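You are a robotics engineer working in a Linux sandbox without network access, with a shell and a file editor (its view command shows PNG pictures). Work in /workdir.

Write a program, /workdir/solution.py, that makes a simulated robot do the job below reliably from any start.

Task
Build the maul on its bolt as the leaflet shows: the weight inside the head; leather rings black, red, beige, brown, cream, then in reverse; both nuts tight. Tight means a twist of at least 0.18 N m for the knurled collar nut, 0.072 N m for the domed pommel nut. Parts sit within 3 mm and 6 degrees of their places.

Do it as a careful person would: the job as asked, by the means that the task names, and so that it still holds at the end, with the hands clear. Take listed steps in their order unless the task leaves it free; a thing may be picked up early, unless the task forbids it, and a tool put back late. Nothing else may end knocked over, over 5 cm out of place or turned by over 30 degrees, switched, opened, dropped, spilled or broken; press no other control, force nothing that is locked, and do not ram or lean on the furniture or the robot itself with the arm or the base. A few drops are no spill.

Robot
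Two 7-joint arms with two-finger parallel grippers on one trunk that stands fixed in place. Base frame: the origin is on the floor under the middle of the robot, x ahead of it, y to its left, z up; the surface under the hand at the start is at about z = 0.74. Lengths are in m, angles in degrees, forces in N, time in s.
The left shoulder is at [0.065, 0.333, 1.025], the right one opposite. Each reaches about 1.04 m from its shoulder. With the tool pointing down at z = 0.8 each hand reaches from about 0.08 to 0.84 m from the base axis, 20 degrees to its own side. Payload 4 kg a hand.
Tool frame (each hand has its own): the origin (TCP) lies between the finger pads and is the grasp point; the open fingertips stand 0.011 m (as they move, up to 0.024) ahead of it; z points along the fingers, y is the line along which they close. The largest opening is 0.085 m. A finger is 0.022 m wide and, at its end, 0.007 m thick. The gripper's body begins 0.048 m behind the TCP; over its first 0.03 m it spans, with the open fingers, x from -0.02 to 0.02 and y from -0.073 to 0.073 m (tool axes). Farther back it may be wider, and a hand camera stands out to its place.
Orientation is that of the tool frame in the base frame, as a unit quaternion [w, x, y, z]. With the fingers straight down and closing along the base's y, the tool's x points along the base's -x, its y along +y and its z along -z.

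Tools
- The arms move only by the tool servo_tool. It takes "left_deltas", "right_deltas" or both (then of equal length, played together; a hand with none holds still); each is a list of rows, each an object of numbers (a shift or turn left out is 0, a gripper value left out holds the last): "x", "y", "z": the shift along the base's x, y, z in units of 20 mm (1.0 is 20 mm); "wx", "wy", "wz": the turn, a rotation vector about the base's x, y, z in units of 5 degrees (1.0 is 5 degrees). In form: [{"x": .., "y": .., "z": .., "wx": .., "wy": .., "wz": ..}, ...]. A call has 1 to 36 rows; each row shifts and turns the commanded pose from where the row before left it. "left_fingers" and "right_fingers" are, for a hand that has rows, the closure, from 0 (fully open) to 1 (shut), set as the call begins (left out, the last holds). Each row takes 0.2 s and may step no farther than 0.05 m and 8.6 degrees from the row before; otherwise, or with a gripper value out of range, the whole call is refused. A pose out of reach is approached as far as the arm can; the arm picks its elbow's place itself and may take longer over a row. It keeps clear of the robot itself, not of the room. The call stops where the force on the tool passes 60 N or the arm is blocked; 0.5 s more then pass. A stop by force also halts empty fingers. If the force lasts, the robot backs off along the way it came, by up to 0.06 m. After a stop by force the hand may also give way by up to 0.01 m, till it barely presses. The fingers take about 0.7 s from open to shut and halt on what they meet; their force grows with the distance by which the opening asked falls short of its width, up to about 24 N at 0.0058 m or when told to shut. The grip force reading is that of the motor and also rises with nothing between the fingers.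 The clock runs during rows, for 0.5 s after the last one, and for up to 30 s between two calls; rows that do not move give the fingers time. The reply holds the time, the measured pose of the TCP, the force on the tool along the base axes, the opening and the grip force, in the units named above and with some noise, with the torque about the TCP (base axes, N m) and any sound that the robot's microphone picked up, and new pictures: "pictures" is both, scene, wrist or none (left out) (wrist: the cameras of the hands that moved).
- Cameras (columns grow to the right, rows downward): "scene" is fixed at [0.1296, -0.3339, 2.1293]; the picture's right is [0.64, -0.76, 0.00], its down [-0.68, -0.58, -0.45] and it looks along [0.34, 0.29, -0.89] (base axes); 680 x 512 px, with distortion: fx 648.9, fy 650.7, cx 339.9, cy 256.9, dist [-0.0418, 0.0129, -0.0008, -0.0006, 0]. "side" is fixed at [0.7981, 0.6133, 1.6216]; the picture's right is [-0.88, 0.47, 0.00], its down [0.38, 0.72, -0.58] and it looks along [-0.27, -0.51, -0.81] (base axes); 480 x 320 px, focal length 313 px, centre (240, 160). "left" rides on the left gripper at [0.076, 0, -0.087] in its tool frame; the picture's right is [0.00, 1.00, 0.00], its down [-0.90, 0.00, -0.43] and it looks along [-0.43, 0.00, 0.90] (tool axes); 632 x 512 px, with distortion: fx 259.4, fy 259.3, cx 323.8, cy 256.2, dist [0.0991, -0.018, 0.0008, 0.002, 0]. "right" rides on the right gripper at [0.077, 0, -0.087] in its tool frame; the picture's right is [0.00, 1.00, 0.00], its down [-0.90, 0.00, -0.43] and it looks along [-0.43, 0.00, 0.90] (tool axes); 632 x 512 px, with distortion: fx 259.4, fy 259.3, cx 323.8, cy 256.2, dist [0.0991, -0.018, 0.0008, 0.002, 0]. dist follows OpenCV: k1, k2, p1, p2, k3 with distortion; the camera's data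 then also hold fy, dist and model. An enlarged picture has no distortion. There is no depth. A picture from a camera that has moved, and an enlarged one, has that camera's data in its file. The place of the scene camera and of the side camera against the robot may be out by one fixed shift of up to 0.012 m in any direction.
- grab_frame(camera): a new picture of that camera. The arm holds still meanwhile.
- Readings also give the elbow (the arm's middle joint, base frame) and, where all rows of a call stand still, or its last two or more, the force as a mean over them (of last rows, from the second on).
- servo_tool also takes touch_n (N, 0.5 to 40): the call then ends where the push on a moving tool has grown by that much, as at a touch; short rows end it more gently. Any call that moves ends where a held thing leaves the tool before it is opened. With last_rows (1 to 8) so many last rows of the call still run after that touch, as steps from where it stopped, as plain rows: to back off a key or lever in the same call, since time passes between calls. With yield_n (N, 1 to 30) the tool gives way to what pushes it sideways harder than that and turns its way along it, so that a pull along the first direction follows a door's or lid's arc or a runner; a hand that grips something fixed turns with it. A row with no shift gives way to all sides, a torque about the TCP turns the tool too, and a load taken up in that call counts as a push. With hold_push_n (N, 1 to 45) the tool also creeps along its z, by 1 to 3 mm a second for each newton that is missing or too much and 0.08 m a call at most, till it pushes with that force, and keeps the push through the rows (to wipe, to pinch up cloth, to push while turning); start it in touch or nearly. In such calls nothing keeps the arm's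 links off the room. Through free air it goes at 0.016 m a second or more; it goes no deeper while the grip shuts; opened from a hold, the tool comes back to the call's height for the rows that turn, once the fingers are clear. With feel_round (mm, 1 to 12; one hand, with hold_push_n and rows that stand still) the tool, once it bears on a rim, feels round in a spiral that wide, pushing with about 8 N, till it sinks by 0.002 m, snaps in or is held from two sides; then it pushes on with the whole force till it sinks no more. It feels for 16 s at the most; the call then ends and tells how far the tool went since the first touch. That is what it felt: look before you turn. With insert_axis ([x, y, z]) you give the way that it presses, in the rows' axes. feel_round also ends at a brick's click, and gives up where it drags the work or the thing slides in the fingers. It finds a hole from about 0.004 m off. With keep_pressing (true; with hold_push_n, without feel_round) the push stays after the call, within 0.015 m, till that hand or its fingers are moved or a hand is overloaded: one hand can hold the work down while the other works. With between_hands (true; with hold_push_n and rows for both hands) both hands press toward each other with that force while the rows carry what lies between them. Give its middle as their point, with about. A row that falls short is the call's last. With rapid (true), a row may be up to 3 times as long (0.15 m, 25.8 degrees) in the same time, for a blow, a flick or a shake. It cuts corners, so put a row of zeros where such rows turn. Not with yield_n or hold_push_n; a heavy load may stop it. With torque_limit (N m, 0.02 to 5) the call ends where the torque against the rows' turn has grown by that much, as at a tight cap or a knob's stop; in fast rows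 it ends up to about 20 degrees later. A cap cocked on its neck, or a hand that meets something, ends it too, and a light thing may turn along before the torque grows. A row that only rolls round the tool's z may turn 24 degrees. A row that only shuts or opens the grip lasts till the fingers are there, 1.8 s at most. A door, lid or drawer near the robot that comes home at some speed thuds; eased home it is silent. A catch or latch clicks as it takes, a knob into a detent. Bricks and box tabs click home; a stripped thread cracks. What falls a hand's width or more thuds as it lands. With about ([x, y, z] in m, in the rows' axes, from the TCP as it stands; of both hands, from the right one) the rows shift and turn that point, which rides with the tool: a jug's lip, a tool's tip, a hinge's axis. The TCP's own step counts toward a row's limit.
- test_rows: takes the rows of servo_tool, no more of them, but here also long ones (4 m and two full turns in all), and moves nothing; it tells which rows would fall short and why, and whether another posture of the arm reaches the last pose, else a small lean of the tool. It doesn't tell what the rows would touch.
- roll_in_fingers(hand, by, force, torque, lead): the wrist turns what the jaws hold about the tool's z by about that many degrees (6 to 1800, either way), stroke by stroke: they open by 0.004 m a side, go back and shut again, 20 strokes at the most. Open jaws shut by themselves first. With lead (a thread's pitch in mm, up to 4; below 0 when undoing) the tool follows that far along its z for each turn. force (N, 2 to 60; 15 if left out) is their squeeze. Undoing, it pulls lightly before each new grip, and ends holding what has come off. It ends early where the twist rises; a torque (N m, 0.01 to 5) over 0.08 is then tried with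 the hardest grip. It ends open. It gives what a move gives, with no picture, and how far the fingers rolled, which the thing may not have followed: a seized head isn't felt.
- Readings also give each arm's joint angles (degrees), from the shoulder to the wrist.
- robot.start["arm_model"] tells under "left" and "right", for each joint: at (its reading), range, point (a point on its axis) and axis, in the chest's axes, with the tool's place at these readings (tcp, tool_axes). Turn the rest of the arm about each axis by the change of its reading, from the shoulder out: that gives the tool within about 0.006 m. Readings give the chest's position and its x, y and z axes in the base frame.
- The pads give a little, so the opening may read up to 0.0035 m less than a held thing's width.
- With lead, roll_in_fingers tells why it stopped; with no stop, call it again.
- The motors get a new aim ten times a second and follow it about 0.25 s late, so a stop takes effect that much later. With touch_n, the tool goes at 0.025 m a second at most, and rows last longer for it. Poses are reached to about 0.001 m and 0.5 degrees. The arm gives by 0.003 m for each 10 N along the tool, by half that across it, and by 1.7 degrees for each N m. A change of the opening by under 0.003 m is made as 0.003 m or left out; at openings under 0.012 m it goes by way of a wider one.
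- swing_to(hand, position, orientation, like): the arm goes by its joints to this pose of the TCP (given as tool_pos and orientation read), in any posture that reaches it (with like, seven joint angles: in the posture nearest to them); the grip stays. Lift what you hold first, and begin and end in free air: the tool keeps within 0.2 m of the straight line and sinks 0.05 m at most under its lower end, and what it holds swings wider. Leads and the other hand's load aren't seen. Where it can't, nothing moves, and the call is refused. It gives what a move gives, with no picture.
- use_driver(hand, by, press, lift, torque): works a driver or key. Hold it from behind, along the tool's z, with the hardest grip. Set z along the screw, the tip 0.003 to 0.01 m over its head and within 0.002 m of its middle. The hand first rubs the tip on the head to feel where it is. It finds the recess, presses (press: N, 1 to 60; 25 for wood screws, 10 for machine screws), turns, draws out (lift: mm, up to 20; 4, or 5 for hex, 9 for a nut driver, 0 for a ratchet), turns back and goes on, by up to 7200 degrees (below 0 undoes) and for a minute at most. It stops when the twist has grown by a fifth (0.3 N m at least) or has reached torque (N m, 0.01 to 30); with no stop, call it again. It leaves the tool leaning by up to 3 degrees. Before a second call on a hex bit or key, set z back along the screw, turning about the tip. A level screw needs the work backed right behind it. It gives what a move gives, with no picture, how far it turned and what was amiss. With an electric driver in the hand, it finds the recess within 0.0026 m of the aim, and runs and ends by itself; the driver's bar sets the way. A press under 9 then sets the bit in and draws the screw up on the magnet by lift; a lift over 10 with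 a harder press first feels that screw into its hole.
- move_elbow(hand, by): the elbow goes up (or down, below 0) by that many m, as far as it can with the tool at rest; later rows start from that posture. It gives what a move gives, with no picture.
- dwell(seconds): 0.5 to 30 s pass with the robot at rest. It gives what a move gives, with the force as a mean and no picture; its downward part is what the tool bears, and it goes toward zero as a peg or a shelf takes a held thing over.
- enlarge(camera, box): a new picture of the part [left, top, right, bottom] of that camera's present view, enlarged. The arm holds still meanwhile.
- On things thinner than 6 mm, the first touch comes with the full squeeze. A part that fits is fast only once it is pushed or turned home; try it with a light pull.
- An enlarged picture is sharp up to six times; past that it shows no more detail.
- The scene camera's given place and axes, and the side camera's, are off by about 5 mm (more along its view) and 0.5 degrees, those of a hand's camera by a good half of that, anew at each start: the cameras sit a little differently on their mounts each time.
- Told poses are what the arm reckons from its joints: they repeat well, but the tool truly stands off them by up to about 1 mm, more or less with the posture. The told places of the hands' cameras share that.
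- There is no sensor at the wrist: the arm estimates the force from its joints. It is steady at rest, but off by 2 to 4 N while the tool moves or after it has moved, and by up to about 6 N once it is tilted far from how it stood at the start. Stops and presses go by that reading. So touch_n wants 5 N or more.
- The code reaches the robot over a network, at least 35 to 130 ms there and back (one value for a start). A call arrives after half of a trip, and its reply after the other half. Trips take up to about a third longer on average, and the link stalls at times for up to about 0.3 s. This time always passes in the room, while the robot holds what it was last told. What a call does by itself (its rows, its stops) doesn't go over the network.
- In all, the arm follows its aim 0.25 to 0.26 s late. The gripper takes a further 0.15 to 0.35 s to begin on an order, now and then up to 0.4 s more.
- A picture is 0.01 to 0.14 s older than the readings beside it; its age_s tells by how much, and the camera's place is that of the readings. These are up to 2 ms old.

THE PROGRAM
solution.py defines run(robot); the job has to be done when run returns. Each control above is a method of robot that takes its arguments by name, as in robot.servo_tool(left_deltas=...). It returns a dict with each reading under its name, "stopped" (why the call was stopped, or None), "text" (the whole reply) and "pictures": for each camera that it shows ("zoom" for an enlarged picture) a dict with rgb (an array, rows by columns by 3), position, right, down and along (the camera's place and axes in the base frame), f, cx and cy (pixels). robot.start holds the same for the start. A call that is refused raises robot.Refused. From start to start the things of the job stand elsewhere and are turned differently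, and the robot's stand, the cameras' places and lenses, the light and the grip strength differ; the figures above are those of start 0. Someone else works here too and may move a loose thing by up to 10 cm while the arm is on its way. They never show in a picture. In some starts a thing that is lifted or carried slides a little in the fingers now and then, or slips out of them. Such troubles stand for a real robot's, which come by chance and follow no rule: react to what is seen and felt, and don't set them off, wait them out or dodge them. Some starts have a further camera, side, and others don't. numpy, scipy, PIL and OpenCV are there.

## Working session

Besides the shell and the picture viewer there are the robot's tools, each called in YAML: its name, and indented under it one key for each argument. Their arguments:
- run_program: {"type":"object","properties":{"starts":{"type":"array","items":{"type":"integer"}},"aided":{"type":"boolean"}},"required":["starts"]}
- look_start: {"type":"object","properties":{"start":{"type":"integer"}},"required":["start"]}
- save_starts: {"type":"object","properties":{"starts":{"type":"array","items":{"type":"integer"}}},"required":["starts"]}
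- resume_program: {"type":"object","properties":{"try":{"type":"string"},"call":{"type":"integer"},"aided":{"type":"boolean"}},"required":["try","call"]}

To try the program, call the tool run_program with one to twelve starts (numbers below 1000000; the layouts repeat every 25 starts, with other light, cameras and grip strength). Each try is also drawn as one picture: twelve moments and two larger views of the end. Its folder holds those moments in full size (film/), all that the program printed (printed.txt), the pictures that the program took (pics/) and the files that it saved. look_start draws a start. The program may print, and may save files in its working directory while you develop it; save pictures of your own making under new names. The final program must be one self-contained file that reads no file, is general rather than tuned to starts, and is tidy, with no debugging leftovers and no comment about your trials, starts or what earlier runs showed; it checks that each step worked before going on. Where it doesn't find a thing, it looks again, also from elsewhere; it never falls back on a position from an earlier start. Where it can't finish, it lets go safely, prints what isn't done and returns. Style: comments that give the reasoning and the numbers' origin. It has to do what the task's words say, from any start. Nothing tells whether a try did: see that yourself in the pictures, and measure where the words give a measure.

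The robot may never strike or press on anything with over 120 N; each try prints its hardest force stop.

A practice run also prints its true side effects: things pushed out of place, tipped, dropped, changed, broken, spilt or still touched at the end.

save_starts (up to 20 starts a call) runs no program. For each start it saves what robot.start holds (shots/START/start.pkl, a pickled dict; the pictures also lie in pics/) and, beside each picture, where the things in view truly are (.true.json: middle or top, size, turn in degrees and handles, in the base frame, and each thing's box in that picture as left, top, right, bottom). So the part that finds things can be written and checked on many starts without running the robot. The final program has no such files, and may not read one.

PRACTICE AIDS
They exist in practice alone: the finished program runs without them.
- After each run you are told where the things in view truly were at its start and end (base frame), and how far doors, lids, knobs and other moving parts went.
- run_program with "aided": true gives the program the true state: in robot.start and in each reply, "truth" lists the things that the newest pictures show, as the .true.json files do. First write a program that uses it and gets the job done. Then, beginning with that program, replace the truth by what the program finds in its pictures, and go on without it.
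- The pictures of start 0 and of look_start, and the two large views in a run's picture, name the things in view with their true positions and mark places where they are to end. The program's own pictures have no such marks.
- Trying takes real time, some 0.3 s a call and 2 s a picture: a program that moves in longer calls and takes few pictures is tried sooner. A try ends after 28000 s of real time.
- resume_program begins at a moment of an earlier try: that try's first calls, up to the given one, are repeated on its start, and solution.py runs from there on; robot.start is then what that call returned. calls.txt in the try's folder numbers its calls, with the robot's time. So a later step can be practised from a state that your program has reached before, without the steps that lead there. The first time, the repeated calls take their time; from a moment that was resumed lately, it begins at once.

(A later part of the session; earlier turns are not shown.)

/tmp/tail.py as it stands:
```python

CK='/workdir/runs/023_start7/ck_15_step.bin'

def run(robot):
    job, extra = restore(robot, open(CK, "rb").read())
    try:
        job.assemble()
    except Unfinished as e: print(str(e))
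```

```bash
cd /workdir/dev; ls -la . src; wc -l src/*; cat build.sh res.sh ed.py
```

```text
.:
total 156
drwxr-xr-x 3 agent agent 4096 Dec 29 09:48 .
drwxr-xr-x 9 agent agent 4096 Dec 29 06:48 ..
-rwxr-xr-x 1 agent agent  257 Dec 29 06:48 build.sh
-rw-r--r-- 1 agent agent 1185 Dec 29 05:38 common.py
-rw-r--r-- 1 agent agent 2091 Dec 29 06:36 data.py
-rw-r--r-- 1 agent agent 1326 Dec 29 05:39 e1.py
-rw-r--r-- 1 agent agent  962 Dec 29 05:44 e2.py
-rw-r--r-- 1 agent agent 1049 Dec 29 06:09 e3.py
-rw-r--r-- 1 agent agent 2811 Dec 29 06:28 e4.py
-rw-r--r-- 1 agent agent  314 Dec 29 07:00 ed.py
-rw-r--r-- 1 agent agent  268 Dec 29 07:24 lib.py
-rw-r--r-- 1 agent agent 8229 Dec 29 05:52 lib0.py
-rw-r--r-- 1 agent agent  199 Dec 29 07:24 log.txt
-rw-r--r-- 1 agent agent  621 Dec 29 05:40 mont.py
-rwxr-xr-x 1 agent agent  285 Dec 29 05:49 p.sh
-rwxr-xr-x 1 agent agent  382 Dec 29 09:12 res.sh
drwxr-xr-x 2 agent agent 4096 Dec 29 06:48 src
-rw-r--r-- 1 agent agent  701 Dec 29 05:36 t1.py
-rw-r--r-- 1 agent agent  548 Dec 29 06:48 t10.py
-rw-r--r-- 1 agent agent 1452 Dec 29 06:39 t11.py
-rw-r--r-- 1 agent agent 1608 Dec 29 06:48 t12.py
-rw-r--r-- 1 agent agent 1434 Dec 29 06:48 t13.py
-rw-r--r-- 1 agent agent  799 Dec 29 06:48 t14.py
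-rw-r--r-- 1 agent agent  697 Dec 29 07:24 t15.py
-rw-r--r-- 1 agent agent  564 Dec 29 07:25 t16.py
-rw-r--r-- 1 agent agent 1003 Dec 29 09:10 t17.py
-rw-r--r-- 1 agent agent 1388 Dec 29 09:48 t18.py
-rw-r--r-- 1 agent agent  391 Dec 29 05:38 t2.py
-rw-r--r-- 1 agent agent  780 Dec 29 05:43 t3.py
-rw-r--r-- 1 agent agent  971 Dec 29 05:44 t4.py
-rw-r--r-- 1 agent agent 1022 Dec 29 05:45 t5.py
-rw-r--r-- 1 agent agent 1228 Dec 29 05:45 t6.py
-rw-r--r-- 1 agent agent 1128 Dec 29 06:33 t7.py
-rw-r--r-- 1 agent agent 1230 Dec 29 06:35 t8.py
-rw-r--r-- 1 agent agent 1131 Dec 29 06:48 t9.py
-rw-r--r-- 1 agent agent 1251 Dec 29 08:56 x1.py
-rw-r--r-- 1 agent agent  146 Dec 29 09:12 x2.py

src:
total 100
drwxr-xr-x 2 agent agent  4096 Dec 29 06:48 .
drwxr-xr-x 3 agent agent  4096 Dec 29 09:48 ..
-rw-r--r-- 1 agent agent  3495 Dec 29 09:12 10_geometry.py
-rw-r--r-- 1 agent agent  3599 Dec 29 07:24 20_parts.py
-rw-r--r-- 1 agent agent  8308 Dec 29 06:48 30_vision.py
-rw-r--r-- 1 agent agent  5948 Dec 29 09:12 35_partfit.py
-rw-r--r-- 1 agent agent  7239 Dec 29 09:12 40_bench.py
-rw-r--r-- 1 agent agent 11167 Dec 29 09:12 50_arm.py
-rw-r--r-- 1 agent agent  8369 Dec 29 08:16 60_grasp.py
-rw-r--r-- 1 agent agent 25959 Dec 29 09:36 70_job.py
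-rw-r--r-- 1 agent agent  2536 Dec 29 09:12 90_debug.py
  116 src/10_geometry.py
   75 src/20_parts.py
  170 src/30_vision.py
  110 src/35_partfit.py
  133 src/40_bench.py
  212 src/50_arm.py
  159 src/60_grasp.py
  488 src/70_job.py
   50 src/90_debug.py
 1513 total
#!/bin/bash
# build.sh [final] : solution.py from src/
cd /workdir/dev
if [ "$1" = final ]; then cat src/[0-8]*.py | grep -v '#D$' > ../solution.py; else cat src/[0-9]*.py $1 > ../solution.py; fi
python3 -m py_compile ../solution.py && wc -l ../solution.py
#!/bin/bash
# res.sh RUN STEP [tail] : build for resuming at a step; prints the call number
cd /workdir/dev
n=$(printf %02d $2)
(echo; echo "CK='/workdir/runs/$1/ck_${n}_step.bin'"; cat ${3:-x2.py}) > /tmp/tail.py
./build.sh /tmp/tail.py
t=$(grep "^checkpoint $2 step" ../runs/$1/log.txt | awk '{print $NF}')
awk -v t=$t '$2<=t+0.05{c=$0} END{print "call", c}' ../runs/$1/calls.txt
def sub(f,a,b,n=1):
    f='/workdir/dev/src/'+f; s=open(f).read(); assert s.count(a)>=1,(f,a); open(f,'w').write(s.replace(a,b) if n==0 else s.replace(a,b,n))
def between(f,a,b,new):
    f='/workdir/dev/src/'+f; s=open(f).read(); i=s.index(a); j=s.index(b,i+1) if b else len(s); open(f,'w').write(s[:i]+new+s[j:])
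```

```bash
cd /workdir/dev/src; cat 10_geometry.py 20_parts.py 30_vision.py
```

```text
import functools
import heapq
import itertools
from dataclasses import dataclass

import cv2
import numpy as np
from scipy import ndimage
from scipy.spatial.transform import Rotation

MM = 0.001
UP = np.array([0.0, 0.0, 1.0])
TABLE = 0.740       # the task's table height
MAT = 0.748         # top of the two blue mats, triangulated from the hand cameras
BLOCK = 0.008       # height of the blocks on the mats that keep the thin parts in reach
FULL_OPEN = 0.085
CRUISE = 1.05       # tool height at which hand and load pass over bolt (0.956) and leaflet (0.97)


class Setback(Exception):
    """A try did not work; the part is sought afresh and the step is tried again."""


class Unfinished(Exception):
    """The job cannot go on."""


# --------------------------------------------------------------------------- geometry

def unit(v):
    return v / (np.linalg.norm(v, axis=-1, keepdims=True) + 1e-12)


def rotation(vector):
    """Rotation matrix of a rotation vector in radians."""
    return cv2.Rodrigues(np.asarray(vector, float))[0]


def rotation_vector(matrix):
    return Rotation.from_matrix(matrix).as_rotvec()


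def heading(azimuth):
    return np.array([np.cos(np.radians(azimuth)), np.sin(np.radians(azimuth)), 0.0])


def azimuth_of(v):
    return np.degrees(np.arctan2(v[1], v[0]))


def wrapped(degrees):
    return (degrees + 180) % 360 - 180


def angle_between(a, b):
    return np.degrees(np.arccos(np.clip(a @ b, -1, 1)))


def apart(a, b):
    """Distance of two points as seen from above."""
    return np.hypot(a[0] - b[0], a[1] - b[1])


def at_height(point, z):
    return np.array([point[0], point[1], z])


def across(axis):
    """Two unit vectors square to an axis and to each other."""
    first = unit(np.cross(axis, [0, 1, 0] if abs(axis[1]) < 0.9 else [1, 0, 0]))
    return first, np.cross(axis, first)


def leaning(azimuth, lean):
    """Tool axes with the fingers leaning from straight down toward the azimuth, the jaws
    closing level. With a positive lean the camera rides on the upper side."""
    ahead, sin, cos = heading(azimuth), np.sin(np.radians(lean)), np.cos(np.radians(lean))
    x, z = cos * ahead + sin * UP, sin * ahead - cos * UP
    return np.stack([x, np.cross(z, x), z], axis=1)


def fingertip(width):
    """Tool z of the fingertips. The pads ride on 57 mm links, which gives the task's
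    11 mm when open and 24 mm when nearly shut."""
    return np.sqrt(0.057 ** 2 - (width / 2 - 0.005) ** 2) - 0.0325


@dataclass
class Pose:
    """A place and axes of the tool in the base frame."""
    position: np.ndarray
    axes: np.ndarray

    def moved(self, shift):
        return Pose(self.position + shift, self.axes)

    def at_height(self, z):
        return Pose(at_height(self.position, z), self.axes)

    def turned(self, pivot, degrees):
        """Turned about the upright line through a point."""
        turn = rotation(np.radians(degrees) * UP)
        return Pose(pivot + turn @ (self.position - pivot), turn @ self.axes)

    def toward(self, other, share):
        turn = rotation(share * rotation_vector(other.axes @ self.axes.T))
        return Pose(self.position + share * (other.position - self.position), turn @ self.axes)

    def angle_to(self, other):
        return np.degrees(np.linalg.norm(rotation_vector(other.axes @ self.axes.T)))

    def to_base(self, points):
        return self.position + points @ self.axes.T

    def to_tool(self, points):
        return (points - self.position) @ self.axes


# --------------------------------------------------------------------------- the parts

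BEVEL = 0.58 * MM       # the chamfer on every outer rim


@dataclass(frozen=True)
class Kind:
    """One sort of part, a body of revolution. Sizes were measured in enlarged pictures."""
    name: str
    diameter: float
    height: float
    hole: float
    funnel: float           # chamfer of the hole
    dome: float             # height of a domed top
    colour: tuple           # tone less the table's, then its usual scatter (see tone)
    mirror: bool = False    # a glossy side shows the table's colour, not its own

    @property
    def radius(self):
        return self.diameter / 2

    def rims(self):
        """(radius, height above the middle) of the circles that span the outer shape."""
        r, h = self.radius, self.height / 2
        lower = [(r - BEVEL, -h), (r, BEVEL - h)]
        if not self.dome:
            return lower + [(r, h - BEVEL), (r - BEVEL, h)]
        return lower + [(r * np.cos(a), h - self.dome * (1 - np.sin(a))) for a in np.linspace(0, 1.5, 10)]

    def low_point(self, tilt):
        """How far the lowest point lies under the middle at that tilt."""
        return max(r * np.sin(np.radians(tilt)) - z * np.cos(np.radians(tilt)) for r, z in self.rims())

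    def body(self, centre, axis):
        """Points whose convex hull is the part."""
        return np.vstack([circle(centre + z * axis, axis, r) for r, z in self.rims()])

    def colour_misfit(self, colour):
        """How many times its usual scatter a colour is away from this kind's."""
        return np.linalg.norm((colour - self.colour[0]) / self.colour[1], axis=-1)


def part_kind(name, millimetres, colour, mirror=False):
    return Kind(name, *(size * MM for size in millimetres), colour, mirror)


# Metal goes from dark to burnt-out white with the angle of the light, hence its wide scatter.
BRASS = ((0.0, 0.33, -0.45), (0.35, 0.15, 0.30))
PLATE = part_kind("brass plate", (48, 6, 16.4, 1, 0), BRASS)
WEIGHT = part_kind("steel weight", (30, 52, 16.4, 1, 0), ((-0.1, 0.17, 0.12), (0.3, 0.06, 0.1)), True)
HEAD = part_kind("nylon head", (52, 52, 30.7, 1.5, 0), ((0.4, 0.19, 0.08), (0.2, 0.06, 0.1)))
COLLAR = part_kind("collar nut", (32, 12, 16.4, 1, 0), BRASS)
BLACK = part_kind("black ring", (28, 10, 10.7, 1, 0), ((-0.8, 0.23, 0.07), (0.2, 0.07, 0.1)), True)
RED = part_kind("red ring", (29.4, 10, 10.7, 1, 0), ((-0.7, 1.0, 0.02), (0.2, 0.15, 0.1)))
BEIGE = part_kind("beige ring", (31, 10, 10.7, 1, 0), ((0.08, 0.33, -0.19), (0.15, 0.07, 0.08)))
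BROWN = part_kind("brown ring", (32.9, 10, 10.7, 1, 0), ((-0.63, 0.58, -0.18), (0.2, 0.08, 0.1)))
CREAM = part_kind("cream ring", (34, 10, 10.7, 1, 0), ((0.3, 0.19, 0.05), (0.17, 0.06, 0.1)))
WASHER = part_kind("butt washer", (30, 5, 10.7, 1, 0), ((0.1, 0.17, 0.13), (0.3, 0.06, 0.1)), True)
POMMEL = part_kind("pommel nut", (30, 18, 10.7, 1, 10), BRASS)

RINGS = [BLACK, RED, BEIGE, BROWN, CREAM]
ORDER = [PLATE, WEIGHT, HEAD, PLATE, COLLAR] + RINGS + RINGS[::-1] + [WASHER, POMMEL]

# The bolt stands head down in its jig. Heights over the table, triangulated:
JIG_TOP = TABLE + 0.010
BOLT_HEAD = TABLE + 0.024       # the face on which the first plate lies
SHOULDER = TABLE + 0.100        # where the 16 mm shank, threaded at its end, goes over into the 10 mm one
BOLT_TIP = TABLE + 0.2155
SHANK = 5 * MM                  # radius of the thin part
TIP_FACE = 3.8 * MM             # radius of its flat end

# Each nut's pitch, and the twist (N m) that the task calls tight.
THREADS = {COLLAR: (2 * MM, 0.18), POMMEL: (1.5 * MM, 0.072)}


# --------------------------------------------------------------------------- pictures

def tone(rgb):
    """Colours as log brightness, redness log(R/G) and blueness log(B/G).

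    The green table and the blue mats happen to share one redness, in light and in shade,
    and every part is redder than that; so redness outlines the parts. The added 8 counts
    keep the grain of dark pixels from passing for colour.
    """
    red, green, blue = np.moveaxis(np.log(rgb + 8), -1, 0)
    return np.stack([green, red - green, blue - green], axis=-1)


class View:
    """A hand camera's picture with the camera's place, corrected by its measured offset."""

    def __init__(self, picture, offset=np.zeros(3)):
        self.axes = np.array([picture["right"], picture["down"], picture["along"]], float)
        self.eye = np.array(picture["position"]) + offset @ self.axes
        self.focal = np.array([picture["f"], picture.get("fy", picture["f"])])
        self.middle = np.array([picture["cx"], picture["cy"]])
        self.lens = picture.get("dist")
        self.rgb = cv2.GaussianBlur(picture["rgb"].astype(np.float32), (0, 0), 0.8)

    def project(self, points):
        local = (points - self.eye) @ self.axes.T
        flat = local[..., :2] / np.maximum(local[..., 2:], 1e-3)
        if self.lens is not None:
            k1, k2, p1, p2 = self.lens[:4]
            x, y = flat[..., 0], flat[..., 1]
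            r2 = np.minimum(x * x + y * y, 3.0)     # the polynomial folds back outside the picture
            gain = 1 + k1 * r2 + k2 * r2 * r2
            flat = np.stack([x * gain + 2 * p1 * x * y + p2 * (r2 + 2 * x * x),
                             y * gain + 2 * p2 * x * y + p1 * (r2 + 2 * y * y)], axis=-1)
        return flat * self.focal + self.middle

    def sample(self, pixels, image=None):
        """Values at a 2-D array of pixel positions; NaN outside the picture."""
        pixels = pixels.astype(np.float32)
        return cv2.remap(self.rgb if image is None else image, pixels[..., 0], pixels[..., 1],
                         cv2.INTER_LINEAR, borderValue=(np.nan,) * 4)

    def pixels_per_metre(self, point):
        return self.focal[0] / ((point - self.eye) @ self.axes[2])


# What counts as an edge, as weights on the step (inner side less outer side) in brightness,
# redness and blueness. The first row counts in that direction only, the second in either.
ANY_EDGE = np.array([[0, 0, 0], [1, 1.5, 1]])
REDDER = np.array([[0, 2.5, 0], [0, 0, 0]])
REDDER_OR_SHADED = np.array([[0, 2.5, 0], [0.7, 0, 0]])
BRIGHTER = np.array([[1.5, 0, 0], [0, 0, 0]])


def circle(centre, axis, radius, count=60):
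    angles = np.arange(count) * 2 * np.pi / count
    u, v = across(axis)
    return centre + radius * (np.outer(np.cos(angles), u) + np.outer(np.sin(angles), v))


def loop_edges(view, points, cue):
    """A closed convex curve as edge samples: points, outward picture normals, cues."""
    pixels = view.project(points)
    tangent = unit(np.roll(pixels, -1, axis=0) - np.roll(pixels, 1, axis=0))
    normals = tangent[:, ::-1] * [1, -1]
    if np.sum(normals * (pixels - pixels.mean(axis=0))) < 0:
        normals = -normals
    return points, normals, np.tile(cue, (len(points), 1, 1))


def outline_edges(view, points, cue, count=90):
    """Evenly spaced edge samples on the outline of the points' convex hull."""
    pixels = view.project(points)
    hull = cv2.convexHull(pixels.astype(np.float32), returnPoints=False)[:, 0]
    hull = np.append(hull, hull[0])
    length = np.append(0, np.cumsum(np.linalg.norm(np.diff(pixels[hull], axis=0), axis=1)))
    steps = np.arange(count) * length[-1] / count
    return loop_edges(view, np.stack([np.interp(steps, length, c) for c in points[hull].T], 1), cue)


def some(edges, keep):
    return tuple(column[keep] for column in edges)


def joined(groups):
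    return tuple(np.concatenate(column) for column in zip(*groups))


def steps_along(view, pixels, normals, cues, reach):
    """Every edge that the picture shows along each normal: its distance and its clearness."""
    distance = np.arange(-reach - 2, reach + 3)
    profile = view.sample(pixels[:, None] + normals[:, None] * distance[:, None])
    # Edges are placed by plain counts: in logarithms the blur would shift them to the dark side.
    slope = np.nan_to_num(np.linalg.norm(profile[:, :-2] - profile[:, 2:], axis=2))
    before, peak, after = slope[:, :-2], slope[:, 1:-1], slope[:, 2:]
    is_peak = (peak >= before) & (peak > after)
    fraction = is_peak * 0.5 * (after - before) / np.maximum(2 * peak - before - after, 1e-6)
    tones = tone(profile)
    step = np.nan_to_num(tones[:, :-4] - tones[:, 4:])
    strength = np.hypot(np.maximum(np.sum(step * cues[:, None, 0], axis=2), 0),
                        np.linalg.norm(step * cues[:, None, 1], axis=2))
    # A step of 12 % counts half; the grain is about 3 %, a real rim 25 % and more.
    return distance[2:-2] + fraction, is_peak * strength ** 2 / (strength ** 2 + 0.12 ** 2)


@dataclass
class Fit:
    centre: np.ndarray
    axis: np.ndarray
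    score: float = 0.0      # the share of the model's edges that the picture shows

    @property
    def tilt(self):
        return angle_between(self.axis, UP)


def fit_edges(view, model, guess, play, tilt_play, reach, finest=1.0):
    """Moves a model from a guessed pose until its edges lie on the picture's.

    model(centre, axis) gives edge samples. play (m, along the base axes) and tilt_play
    (degrees) say how far the guess may be out; reach (m) is how far edges are sought at
    first. The search narrows round by round, down to `finest` pixels, so that the two
    edges of a chamfer first act as one and are then told apart.
    """
    centre, axis = guess.centre.copy(), guess.axis.copy()
    stiffness = 1 / np.append(np.ones(3) * play, [np.radians(tilt_play)] * 3) ** 2
    widest = max(reach * view.pixels_per_metre(centre), finest)
    rounds = 2 + int(2 * np.log2(widest / finest))
    for width in np.append(np.geomspace(widest, finest, rounds), finest):
        points, normals, cues = model(centre, axis)
        pixels = view.project(points)
        distance, clearness = steps_along(view, pixels, normals, cues, int(2.5 * width) + 1)
        moves = [np.eye(3)[i] for i in range(3)] + [np.cross(e, points - centre) for e in np.eye(3)]
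        slope = np.stack([np.sum((view.project(points + 1e-5 * move) - pixels) * normals, 1) / 1e-5
                          for move in moves], axis=1)
        to_guess = np.append(guess.centre - centre, np.cross(axis, guess.axis))
        change = np.zeros(6)
        for _ in range(4):
            pull = clearness * np.exp(-0.5 * ((distance - (slope @ change)[:, None]) / width) ** 2)
            total = pull.sum(axis=1)
            target = (pull * distance).sum(axis=1) / (total + 1e-9)
            # Neighbouring samples err together, so all of them weigh as a dozen.
            weight = total / (total + 0.3) * 12 / len(points) / width ** 2
            change = np.linalg.solve((slope.T * weight) @ slope + np.diag(stiffness),
                                     (slope.T * weight) @ target + stiffness * to_guess)
        centre, axis = centre + change[:3], rotation(change[3:]) @ axis
    return Fit(centre, axis, pull.max(axis=1).mean())


def camera_offset(view, tool):
    """Where the camera truly sits, less its told place, along the picture's axes.

    The told place is out by some 3 mm. The open fingertips are always in view and their
    size is given by the task, so their outline shows the error.
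    """
    tip, corner = fingertip(FULL_OPEN), 3.5 * MM
    arc = np.linspace(0, np.pi / 2, 7)
    half = [(0.011 - corner * (1 - np.cos(a)), tip - corner * (1 - np.sin(a))) for a in arc]
    half.append((0.011, tip - 0.03))
    pads = [np.array([[s * x, side * (FULL_OPEN / 2 + y), z] for x, z in half for s in (1, -1)
                      for y in (0, 6.5 * MM)]) for side in (1, -1)]

    def fingertips(centre, _):
        edges = joined([outline_edges(view, centre + pad @ tool.axes.T, REDDER, 200) for pad in pads])
        return some(edges, (edges[0] - centre) @ tool.axes[:, 2] > tip - 0.009)

    fit = fit_edges(view, fingertips, Fit(tool.position, UP), 5 * MM, 0.01, 4 * MM)
    return view.axes @ (tool.position - fit.centre), fit.score
```

```bash
cd /workdir/dev/src; cat 35_partfit.py 40_bench.py
```

```text
def part_edges(view, kind, outline_cue):
    """The model of a part for fit_edges: its outline, and the rims of a face that shows."""
    def model(centre, axis):
        groups = [outline_edges(view, kind.body(centre, axis), outline_cue)]
        to_eye = unit(view.eye - centre)
        side = np.sign(axis @ to_eye)
        out, half, bore = side * axis, kind.height / 2, kind.hole / 2
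        face_shows = unit(view.eye - centre - half * out) @ out > 0.15
        if face_shows and not (kind.dome and side > 0):
            for r, z in ((kind.radius - BEVEL, half), (bore + kind.funnel, half), (bore, half - kind.funnel)):
                groups.append(loop_edges(view, circle(centre + z * out, axis, r, 45), ANY_EDGE))
            if not kind.dome:
                # The far end of the bore, as much of it as is seen through the near end.
                far = circle(centre - (half - kind.funnel) * out, axis, bore, 45)
                sight = view.eye - far
                through = far + sight * (2 * (half - kind.funnel) / (sight @ out))[:, None]
                seen = np.linalg.norm(through - centre - (half - kind.funnel) * out, axis=1) < bore - 0.4 * MM
                groups.append(some(loop_edges(view, far, ANY_EDGE), seen))
        return joined(groups)
    return model


def table_cue(kind):
    return REDDER_OR_SHADED if kind.mirror else REDDER


def best_fit(view, model, guesses, play, tilt_play, reach):
    return max((fit_edges(view, model, guess, play, tilt_play, reach) for guess in guesses),
               key=lambda fit: fit.score)


def along_ray(eye, point, z):
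    """The point at height z that an eye sees in line with the given one."""
    return eye + (point - eye) * (z - eye[2]) / (point[2] - eye[2])


def crossing(eye, point, other_eye, other_point):
    """The point of the first line of sight that is nearest to the second."""
    ray, other = point - eye, other_point - other_eye
    normal = np.cross(other, np.cross(ray, other))
    return eye + ray * ((other_eye - eye) @ normal) / (ray @ normal)


def fit_loose_part(view, kind, spot, floors, tilted_like=None):
    """The pose of a part that shows at `spot`, however it lies: flat, propped or on its side.

    floors are the heights on which it may rest. With tilted_like, an axis known from an earlier picture, only that tilt is tried.
    """
    model = part_edges(view, kind, table_cue(kind))
    axes = [UP] if tilted_like is None else [UP, tilted_like]
    if tilted_like is None:
        for tilt, count in [(22, 6), (50, 6), (90, 12)] + [(130, 6), (175, 1)] * bool(kind.dome):
            circuit = 180 if tilt == 90 and not kind.dome else 360
            axes += [rotation(np.radians(tilt) * heading(a)) @ UP for a in np.arange(count) * circuit / count]
    rough = []
    for axis in axes:
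        guess = Fit(spot, axis)
        guess.centre = along_ray(view.eye, spot, np.mean(floors) + kind.low_point(guess.tilt))
        rough.append(fit_edges(view, model, guess, [0.01, 0.01, 0.004], 10 if rough else 0.3, 4 * MM, 2.5))

    def on_each_floor(fit):
        return [Fit(along_ray(view.eye, fit.centre, z + kind.low_point(fit.tilt)), fit.axis) for z in floors]

    play = [0.003, 0.003, 0.0005]
    flat = best_fit(view, model, on_each_floor(rough[0]), play, 0.3, 0.7 * MM)
    likely = sorted(rough[1:], key=lambda fit: -fit.score)[:4]
    free = best_fit(view, model, [g for fit in likely for g in on_each_floor(fit)], play, 5, 0.7 * MM)
    if not kind.dome and free.axis[2] < 0:
        free.axis = -free.axis      # both ends are alike
    # Two more freedoms always fit a little better; and nothing here props a part by under 5 degrees.
    return free if free.tilt > 5 and free.score > flat.score + 0.02 else Fit(flat.centre, UP, flat.score)


def fit_bolt_tip(view, guess, reach):
    """The bolt's flat end, which mirrors the ceiling and so is a bright disc from above.
    It is sought within reach of the guess, at the guess's height."""
    step = 0.25 * MM
    span = np.arange(-reach - 6 * MM, reach + 6 * MM, step)
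    plane = guess + np.stack(np.meshgrid(span, span, [0], indexing="ij"), axis=-1)[:, :, 0]
    light = np.log(np.nan_to_num(view.sample(view.project(plane))[..., 1]) + 8)
    # The disc must outshine its chamfer on every side, which the hexagon's corners don't.
    inside = cv2.blur(light, (17, 17))
    rim = cv2.blur(light, (3, 3))
    shifts = np.round(circle(np.zeros(3), UP, (TIP_FACE + 0.6 * MM) / step, 16)[:, :2]).astype(int)
    contrast = np.mean([np.clip(inside - np.roll(rim, shift, (0, 1)), -0.1, 0.1) for shift in shifts], axis=0)
    contrast -= np.sqrt(np.maximum(cv2.blur(light ** 2, (17, 17)) - inside ** 2, 0))
    contrast[np.linalg.norm(plane - guess, axis=2) > reach] = -np.inf
    guesses = [Fit(plane[cell], UP) for cell in peaks(contrast, 9, -1)[:5]]
    return best_fit(view, lambda centre, axis: loop_edges(view, circle(centre, axis, TIP_FACE), BRIGHTER),
                    guesses, [0.002, 0.002, 1e-5], 0.01, 0.5 * MM)


def peaks(image, size, least):
    """The cells that top all within `size` cells and reach `least`, highest first."""
    top = (image >= ndimage.maximum_filter(image, 2 * size + 1)) & (image > least)
    return sorted(zip(*np.nonzero(top)), key=lambda cell: -image[cell])


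def refit_bolt_tip(view, guess):
    """The bolt's end near a known place, by its edges alone: with a hand above it, it is dark."""
    def model(centre, axis):
        face = circle(centre, UP, TIP_FACE)
        shank = [circle(centre - depth * UP, UP, SHANK) for depth in (SHANK - TIP_FACE, 6 * MM)]
        outline = outline_edges(view, np.vstack([face] + shank), ANY_EDGE, 60)
        return joined([loop_edges(view, face, ANY_EDGE), some(outline, outline[0][:, 2] > centre[2] - 5.5 * MM)])

    guesses = [Fit(point, UP) for point in np.vstack([guess, circle(guess, UP, 1.3 * MM, 6)])]
    return best_fit(view, model, guesses, [0.002, 0.002, 1e-5], 0.01, 0.5 * MM)


# --------------------------------------------------------------------------- the table top

CELL = 2 * MM


def disc(radius, inner=-1.0):
    span = np.arange(-round(radius / CELL), round(radius / CELL) + 1) * CELL
    distance = np.hypot(*np.meshgrid(span, span))
    return ((distance <= radius + 1e-6) & (distance > inner)).astype(np.uint8)


def mean_over(image, kernel):
    return cv2.filter2D(image.astype(np.float32), -1, kernel / kernel.sum())


class Bench:
    """A map of the table from above, renewed wherever a wide picture shows it."""

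    CORNER = np.array([0.10, -0.90])    # with SHAPE: all that the hands can reach
    SHAPE = (520, 850)

    def __init__(self):
        self.points = np.dstack([*(np.indices(self.SHAPE) * CELL + self.CORNER[:, None, None]),
                                 np.full(self.SHAPE, MAT)])
        self.slant = np.full(self.SHAPE, 90.0)          # how obliquely each cell was seen
        self.colour = np.zeros(self.SHAPE + (3,))       # its tone less the table's
        self.fresh = np.zeros(self.SHAPE, bool)         # seen in the newest picture
        self.bolt = None

    def cells(self, points):
        index = np.round((points[..., :2] - self.CORNER) / CELL).astype(int)
        return tuple(np.moveaxis(np.clip(index, 0, np.array(self.SHAPE) - 1), -1, 0))

    def within(self, point, radius):
        return np.linalg.norm(self.points[..., :2] - point[:2], axis=2) < radius

    def covered(self, points, margin):
        """The cells under the convex hull of some points."""
        mask = np.zeros(self.SHAPE, np.uint8)
        corners = np.stack(self.cells(points), axis=1)[:, ::-1].astype(np.int32)
        cv2.fillConvexPoly(mask, cv2.convexHull(corners), 1)
        return cv2.dilate(mask, disc(margin)) > 0

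    def hidden_by(self, view, points):
        """The cells that a body covers in a picture."""
        return self.covered(np.array([along_ray(view.eye, p, MAT) for p in points]), 4 * MM)

    def update(self, view):
        colour = tone(view.sample(view.project(self.points)))
        sight = self.points - view.eye
        slant = np.degrees(np.arccos(-sight[..., 2] / np.linalg.norm(sight, axis=2)))
        right, down, depth = np.moveaxis(sight @ view.axes.T, -1, 0)
        # The open fingers fill the picture below its middle, but for the gap between them.
        clear = (down < 0.1 * depth) | ((abs(right) < 0.29 * depth) & (down < 0.6 * depth))
        seen = clear & (slant < 60) & np.isfinite(colour[..., 0])
        if self.bolt is not None:
            stack = [circle(at_height(self.bolt, z), UP, r, 12) for z, r in
                     ((BOLT_HEAD, 0.027), (BOLT_HEAD + 0.064, 0.027), (BOLT_TIP + 0.012, 0.018))]
            seen &= ~self.hidden_by(view, np.vstack(stack))
        # Table and mats fill most of what lies under the camera and are the least red of it.
        under = seen & (slant < 42)
        redness = np.percentile(colour[under, 1], 25)
        bare = seen & (colour[..., 1] < redness + 0.05)
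        blueness = np.percentile(colour[bare & under, 2], 12)
        # Brightness is taken against the bare surface nearby, which lies in the same shade.
        weight = cv2.GaussianBlur(bare.astype(np.float32), (0, 0), 0.03 / CELL) + 1e-3
        light = cv2.GaussianBlur(np.where(bare, colour[..., 0], 0), (0, 0), 0.03 / CELL)
        colour[..., 0] -= (light + 1e-3 * np.median(colour[bare, 0])) / weight
        colour[..., 1:] -= (redness, blueness)
        self.fresh = seen & (slant < np.maximum(self.slant, 42))
        self.colour[self.fresh], self.slant[self.fresh] = colour[self.fresh], slant[self.fresh]
        self.classify()

    def classify(self):
        seen = self.slant < 90
        thing = seen & (self.colour[..., 1] > 0.075)    # half-way from the table to plain grey
        bare = seen & ~thing
        nearest = ndimage.distance_transform_edt(~bare, return_distances=False, return_indices=True)
        on_mat = cv2.medianBlur((self.colour[..., 2] > 0.11).astype(np.uint8)[tuple(nearest)], 5)
        self.floor = np.where(on_mat, MAT, TABLE)
        # Holes are filled; then the mats' brown edges, which are mere lines, are wiped away.
        labels, _ = ndimage.label(~thing)
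        thing |= (np.bincount(labels.ravel()) < 0.03 ** 2 / CELL ** 2)[labels]
        self.thing = cv2.morphologyEx(thing.astype(np.uint8), cv2.MORPH_OPEN, disc(4.5 * MM)) > 0
        # What is wider than any part, or was never seen, is wall, leaflet, other furniture or the jig.
        square = np.ones((int(0.075 / CELL),) * 2, np.uint8)
        self.fixed = cv2.morphologyEx((self.thing | ~seen).astype(np.uint8), cv2.MORPH_OPEN, square) > 0
        if self.bolt is not None:
            self.floor[self.jig] = JIG_TOP
            self.fixed &= ~self.within(self.bolt, 0.12)
            self.thing &= ~self.jig | (np.linalg.norm(self.colour - self.jig_colour, axis=2) > 0.3)

    def find_jig(self):
        """The middle of the jig: a dark grey plate some 0.11 m square, with bare table round it."""
        grey = self.thing & (self.colour[..., 0] < 0) & (self.colour[..., 1] < 0.35)
        likeness = mean_over(grey, disc(0.062)) - mean_over(self.thing | self.fixed, disc(0.115, 0.09))
        found = peaks(likeness, 10, 0.35)
        return self.points[found[0]] if found else None

    def place_jig(self, bolt):
        """Notes the bolt's place and the outline of the plate around it."""
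        plate = cv2.morphologyEx((self.thing & self.within(bolt, 0.095)).astype(np.uint8), cv2.MORPH_CLOSE, disc(0.012))
        plate = cv2.morphologyEx(plate, cv2.MORPH_OPEN, np.ones((int(0.06 / CELL),) * 2, np.uint8))
        self.jig = (cv2.dilate(plate, disc(4 * MM)) > 0) | self.within(bolt, 0.055)
        self.jig_colour = np.median(self.colour[self.jig], axis=0)
        self.bolt = bolt
        self.classify()

    def floors(self, spot, kind):
        """The heights on which a part at this spot may rest. The thin parts come on blocks."""
        heights = list(np.unique(self.floor[self.within(spot, max(kind.radius, kind.height / 2) + 8 * MM)]))
        return heights + [MAT + BLOCK] * (kind.height < BLOCK and MAT in heights)

    def colour_at(self, spot, kind):
        """The colour of whatever lies at a spot, leaving out where this kind has its hole."""
        face = disc(0.8 * kind.radius, 0.5 * kind.hole + 2 * MM)
        cells = self.cells(spot[:2] + (np.argwhere(face) - len(face) // 2) * CELL)
        colours = self.colour[cells]
        return np.median(colours[colours[:, 1] >= min(0.075, colours[:, 1].max())], axis=0)

    def sightings(self, kind):
        """Blobs that may be a part of this kind, likeliest first."""
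        loose = self.thing & ~self.fixed & ~self.within(self.bolt, 0.028)
        r = kind.radius
        roundness = mean_over(loose, disc(r)) - mean_over(self.thing, disc(1.9 * r, 1.4 * r))
        found = []
        for cell in peaks(cv2.GaussianBlur(roundness, (0, 0), 1.5), 6, 0.25):
            misfit = kind.colour_misfit(self.colour_at(self.points[cell], kind))
            if misfit < 6:
                found.append((misfit + 6 * (1 - roundness[cell]), self.points[cell]))
        return [point for _, point in sorted(found, key=lambda item: item[0])]
```

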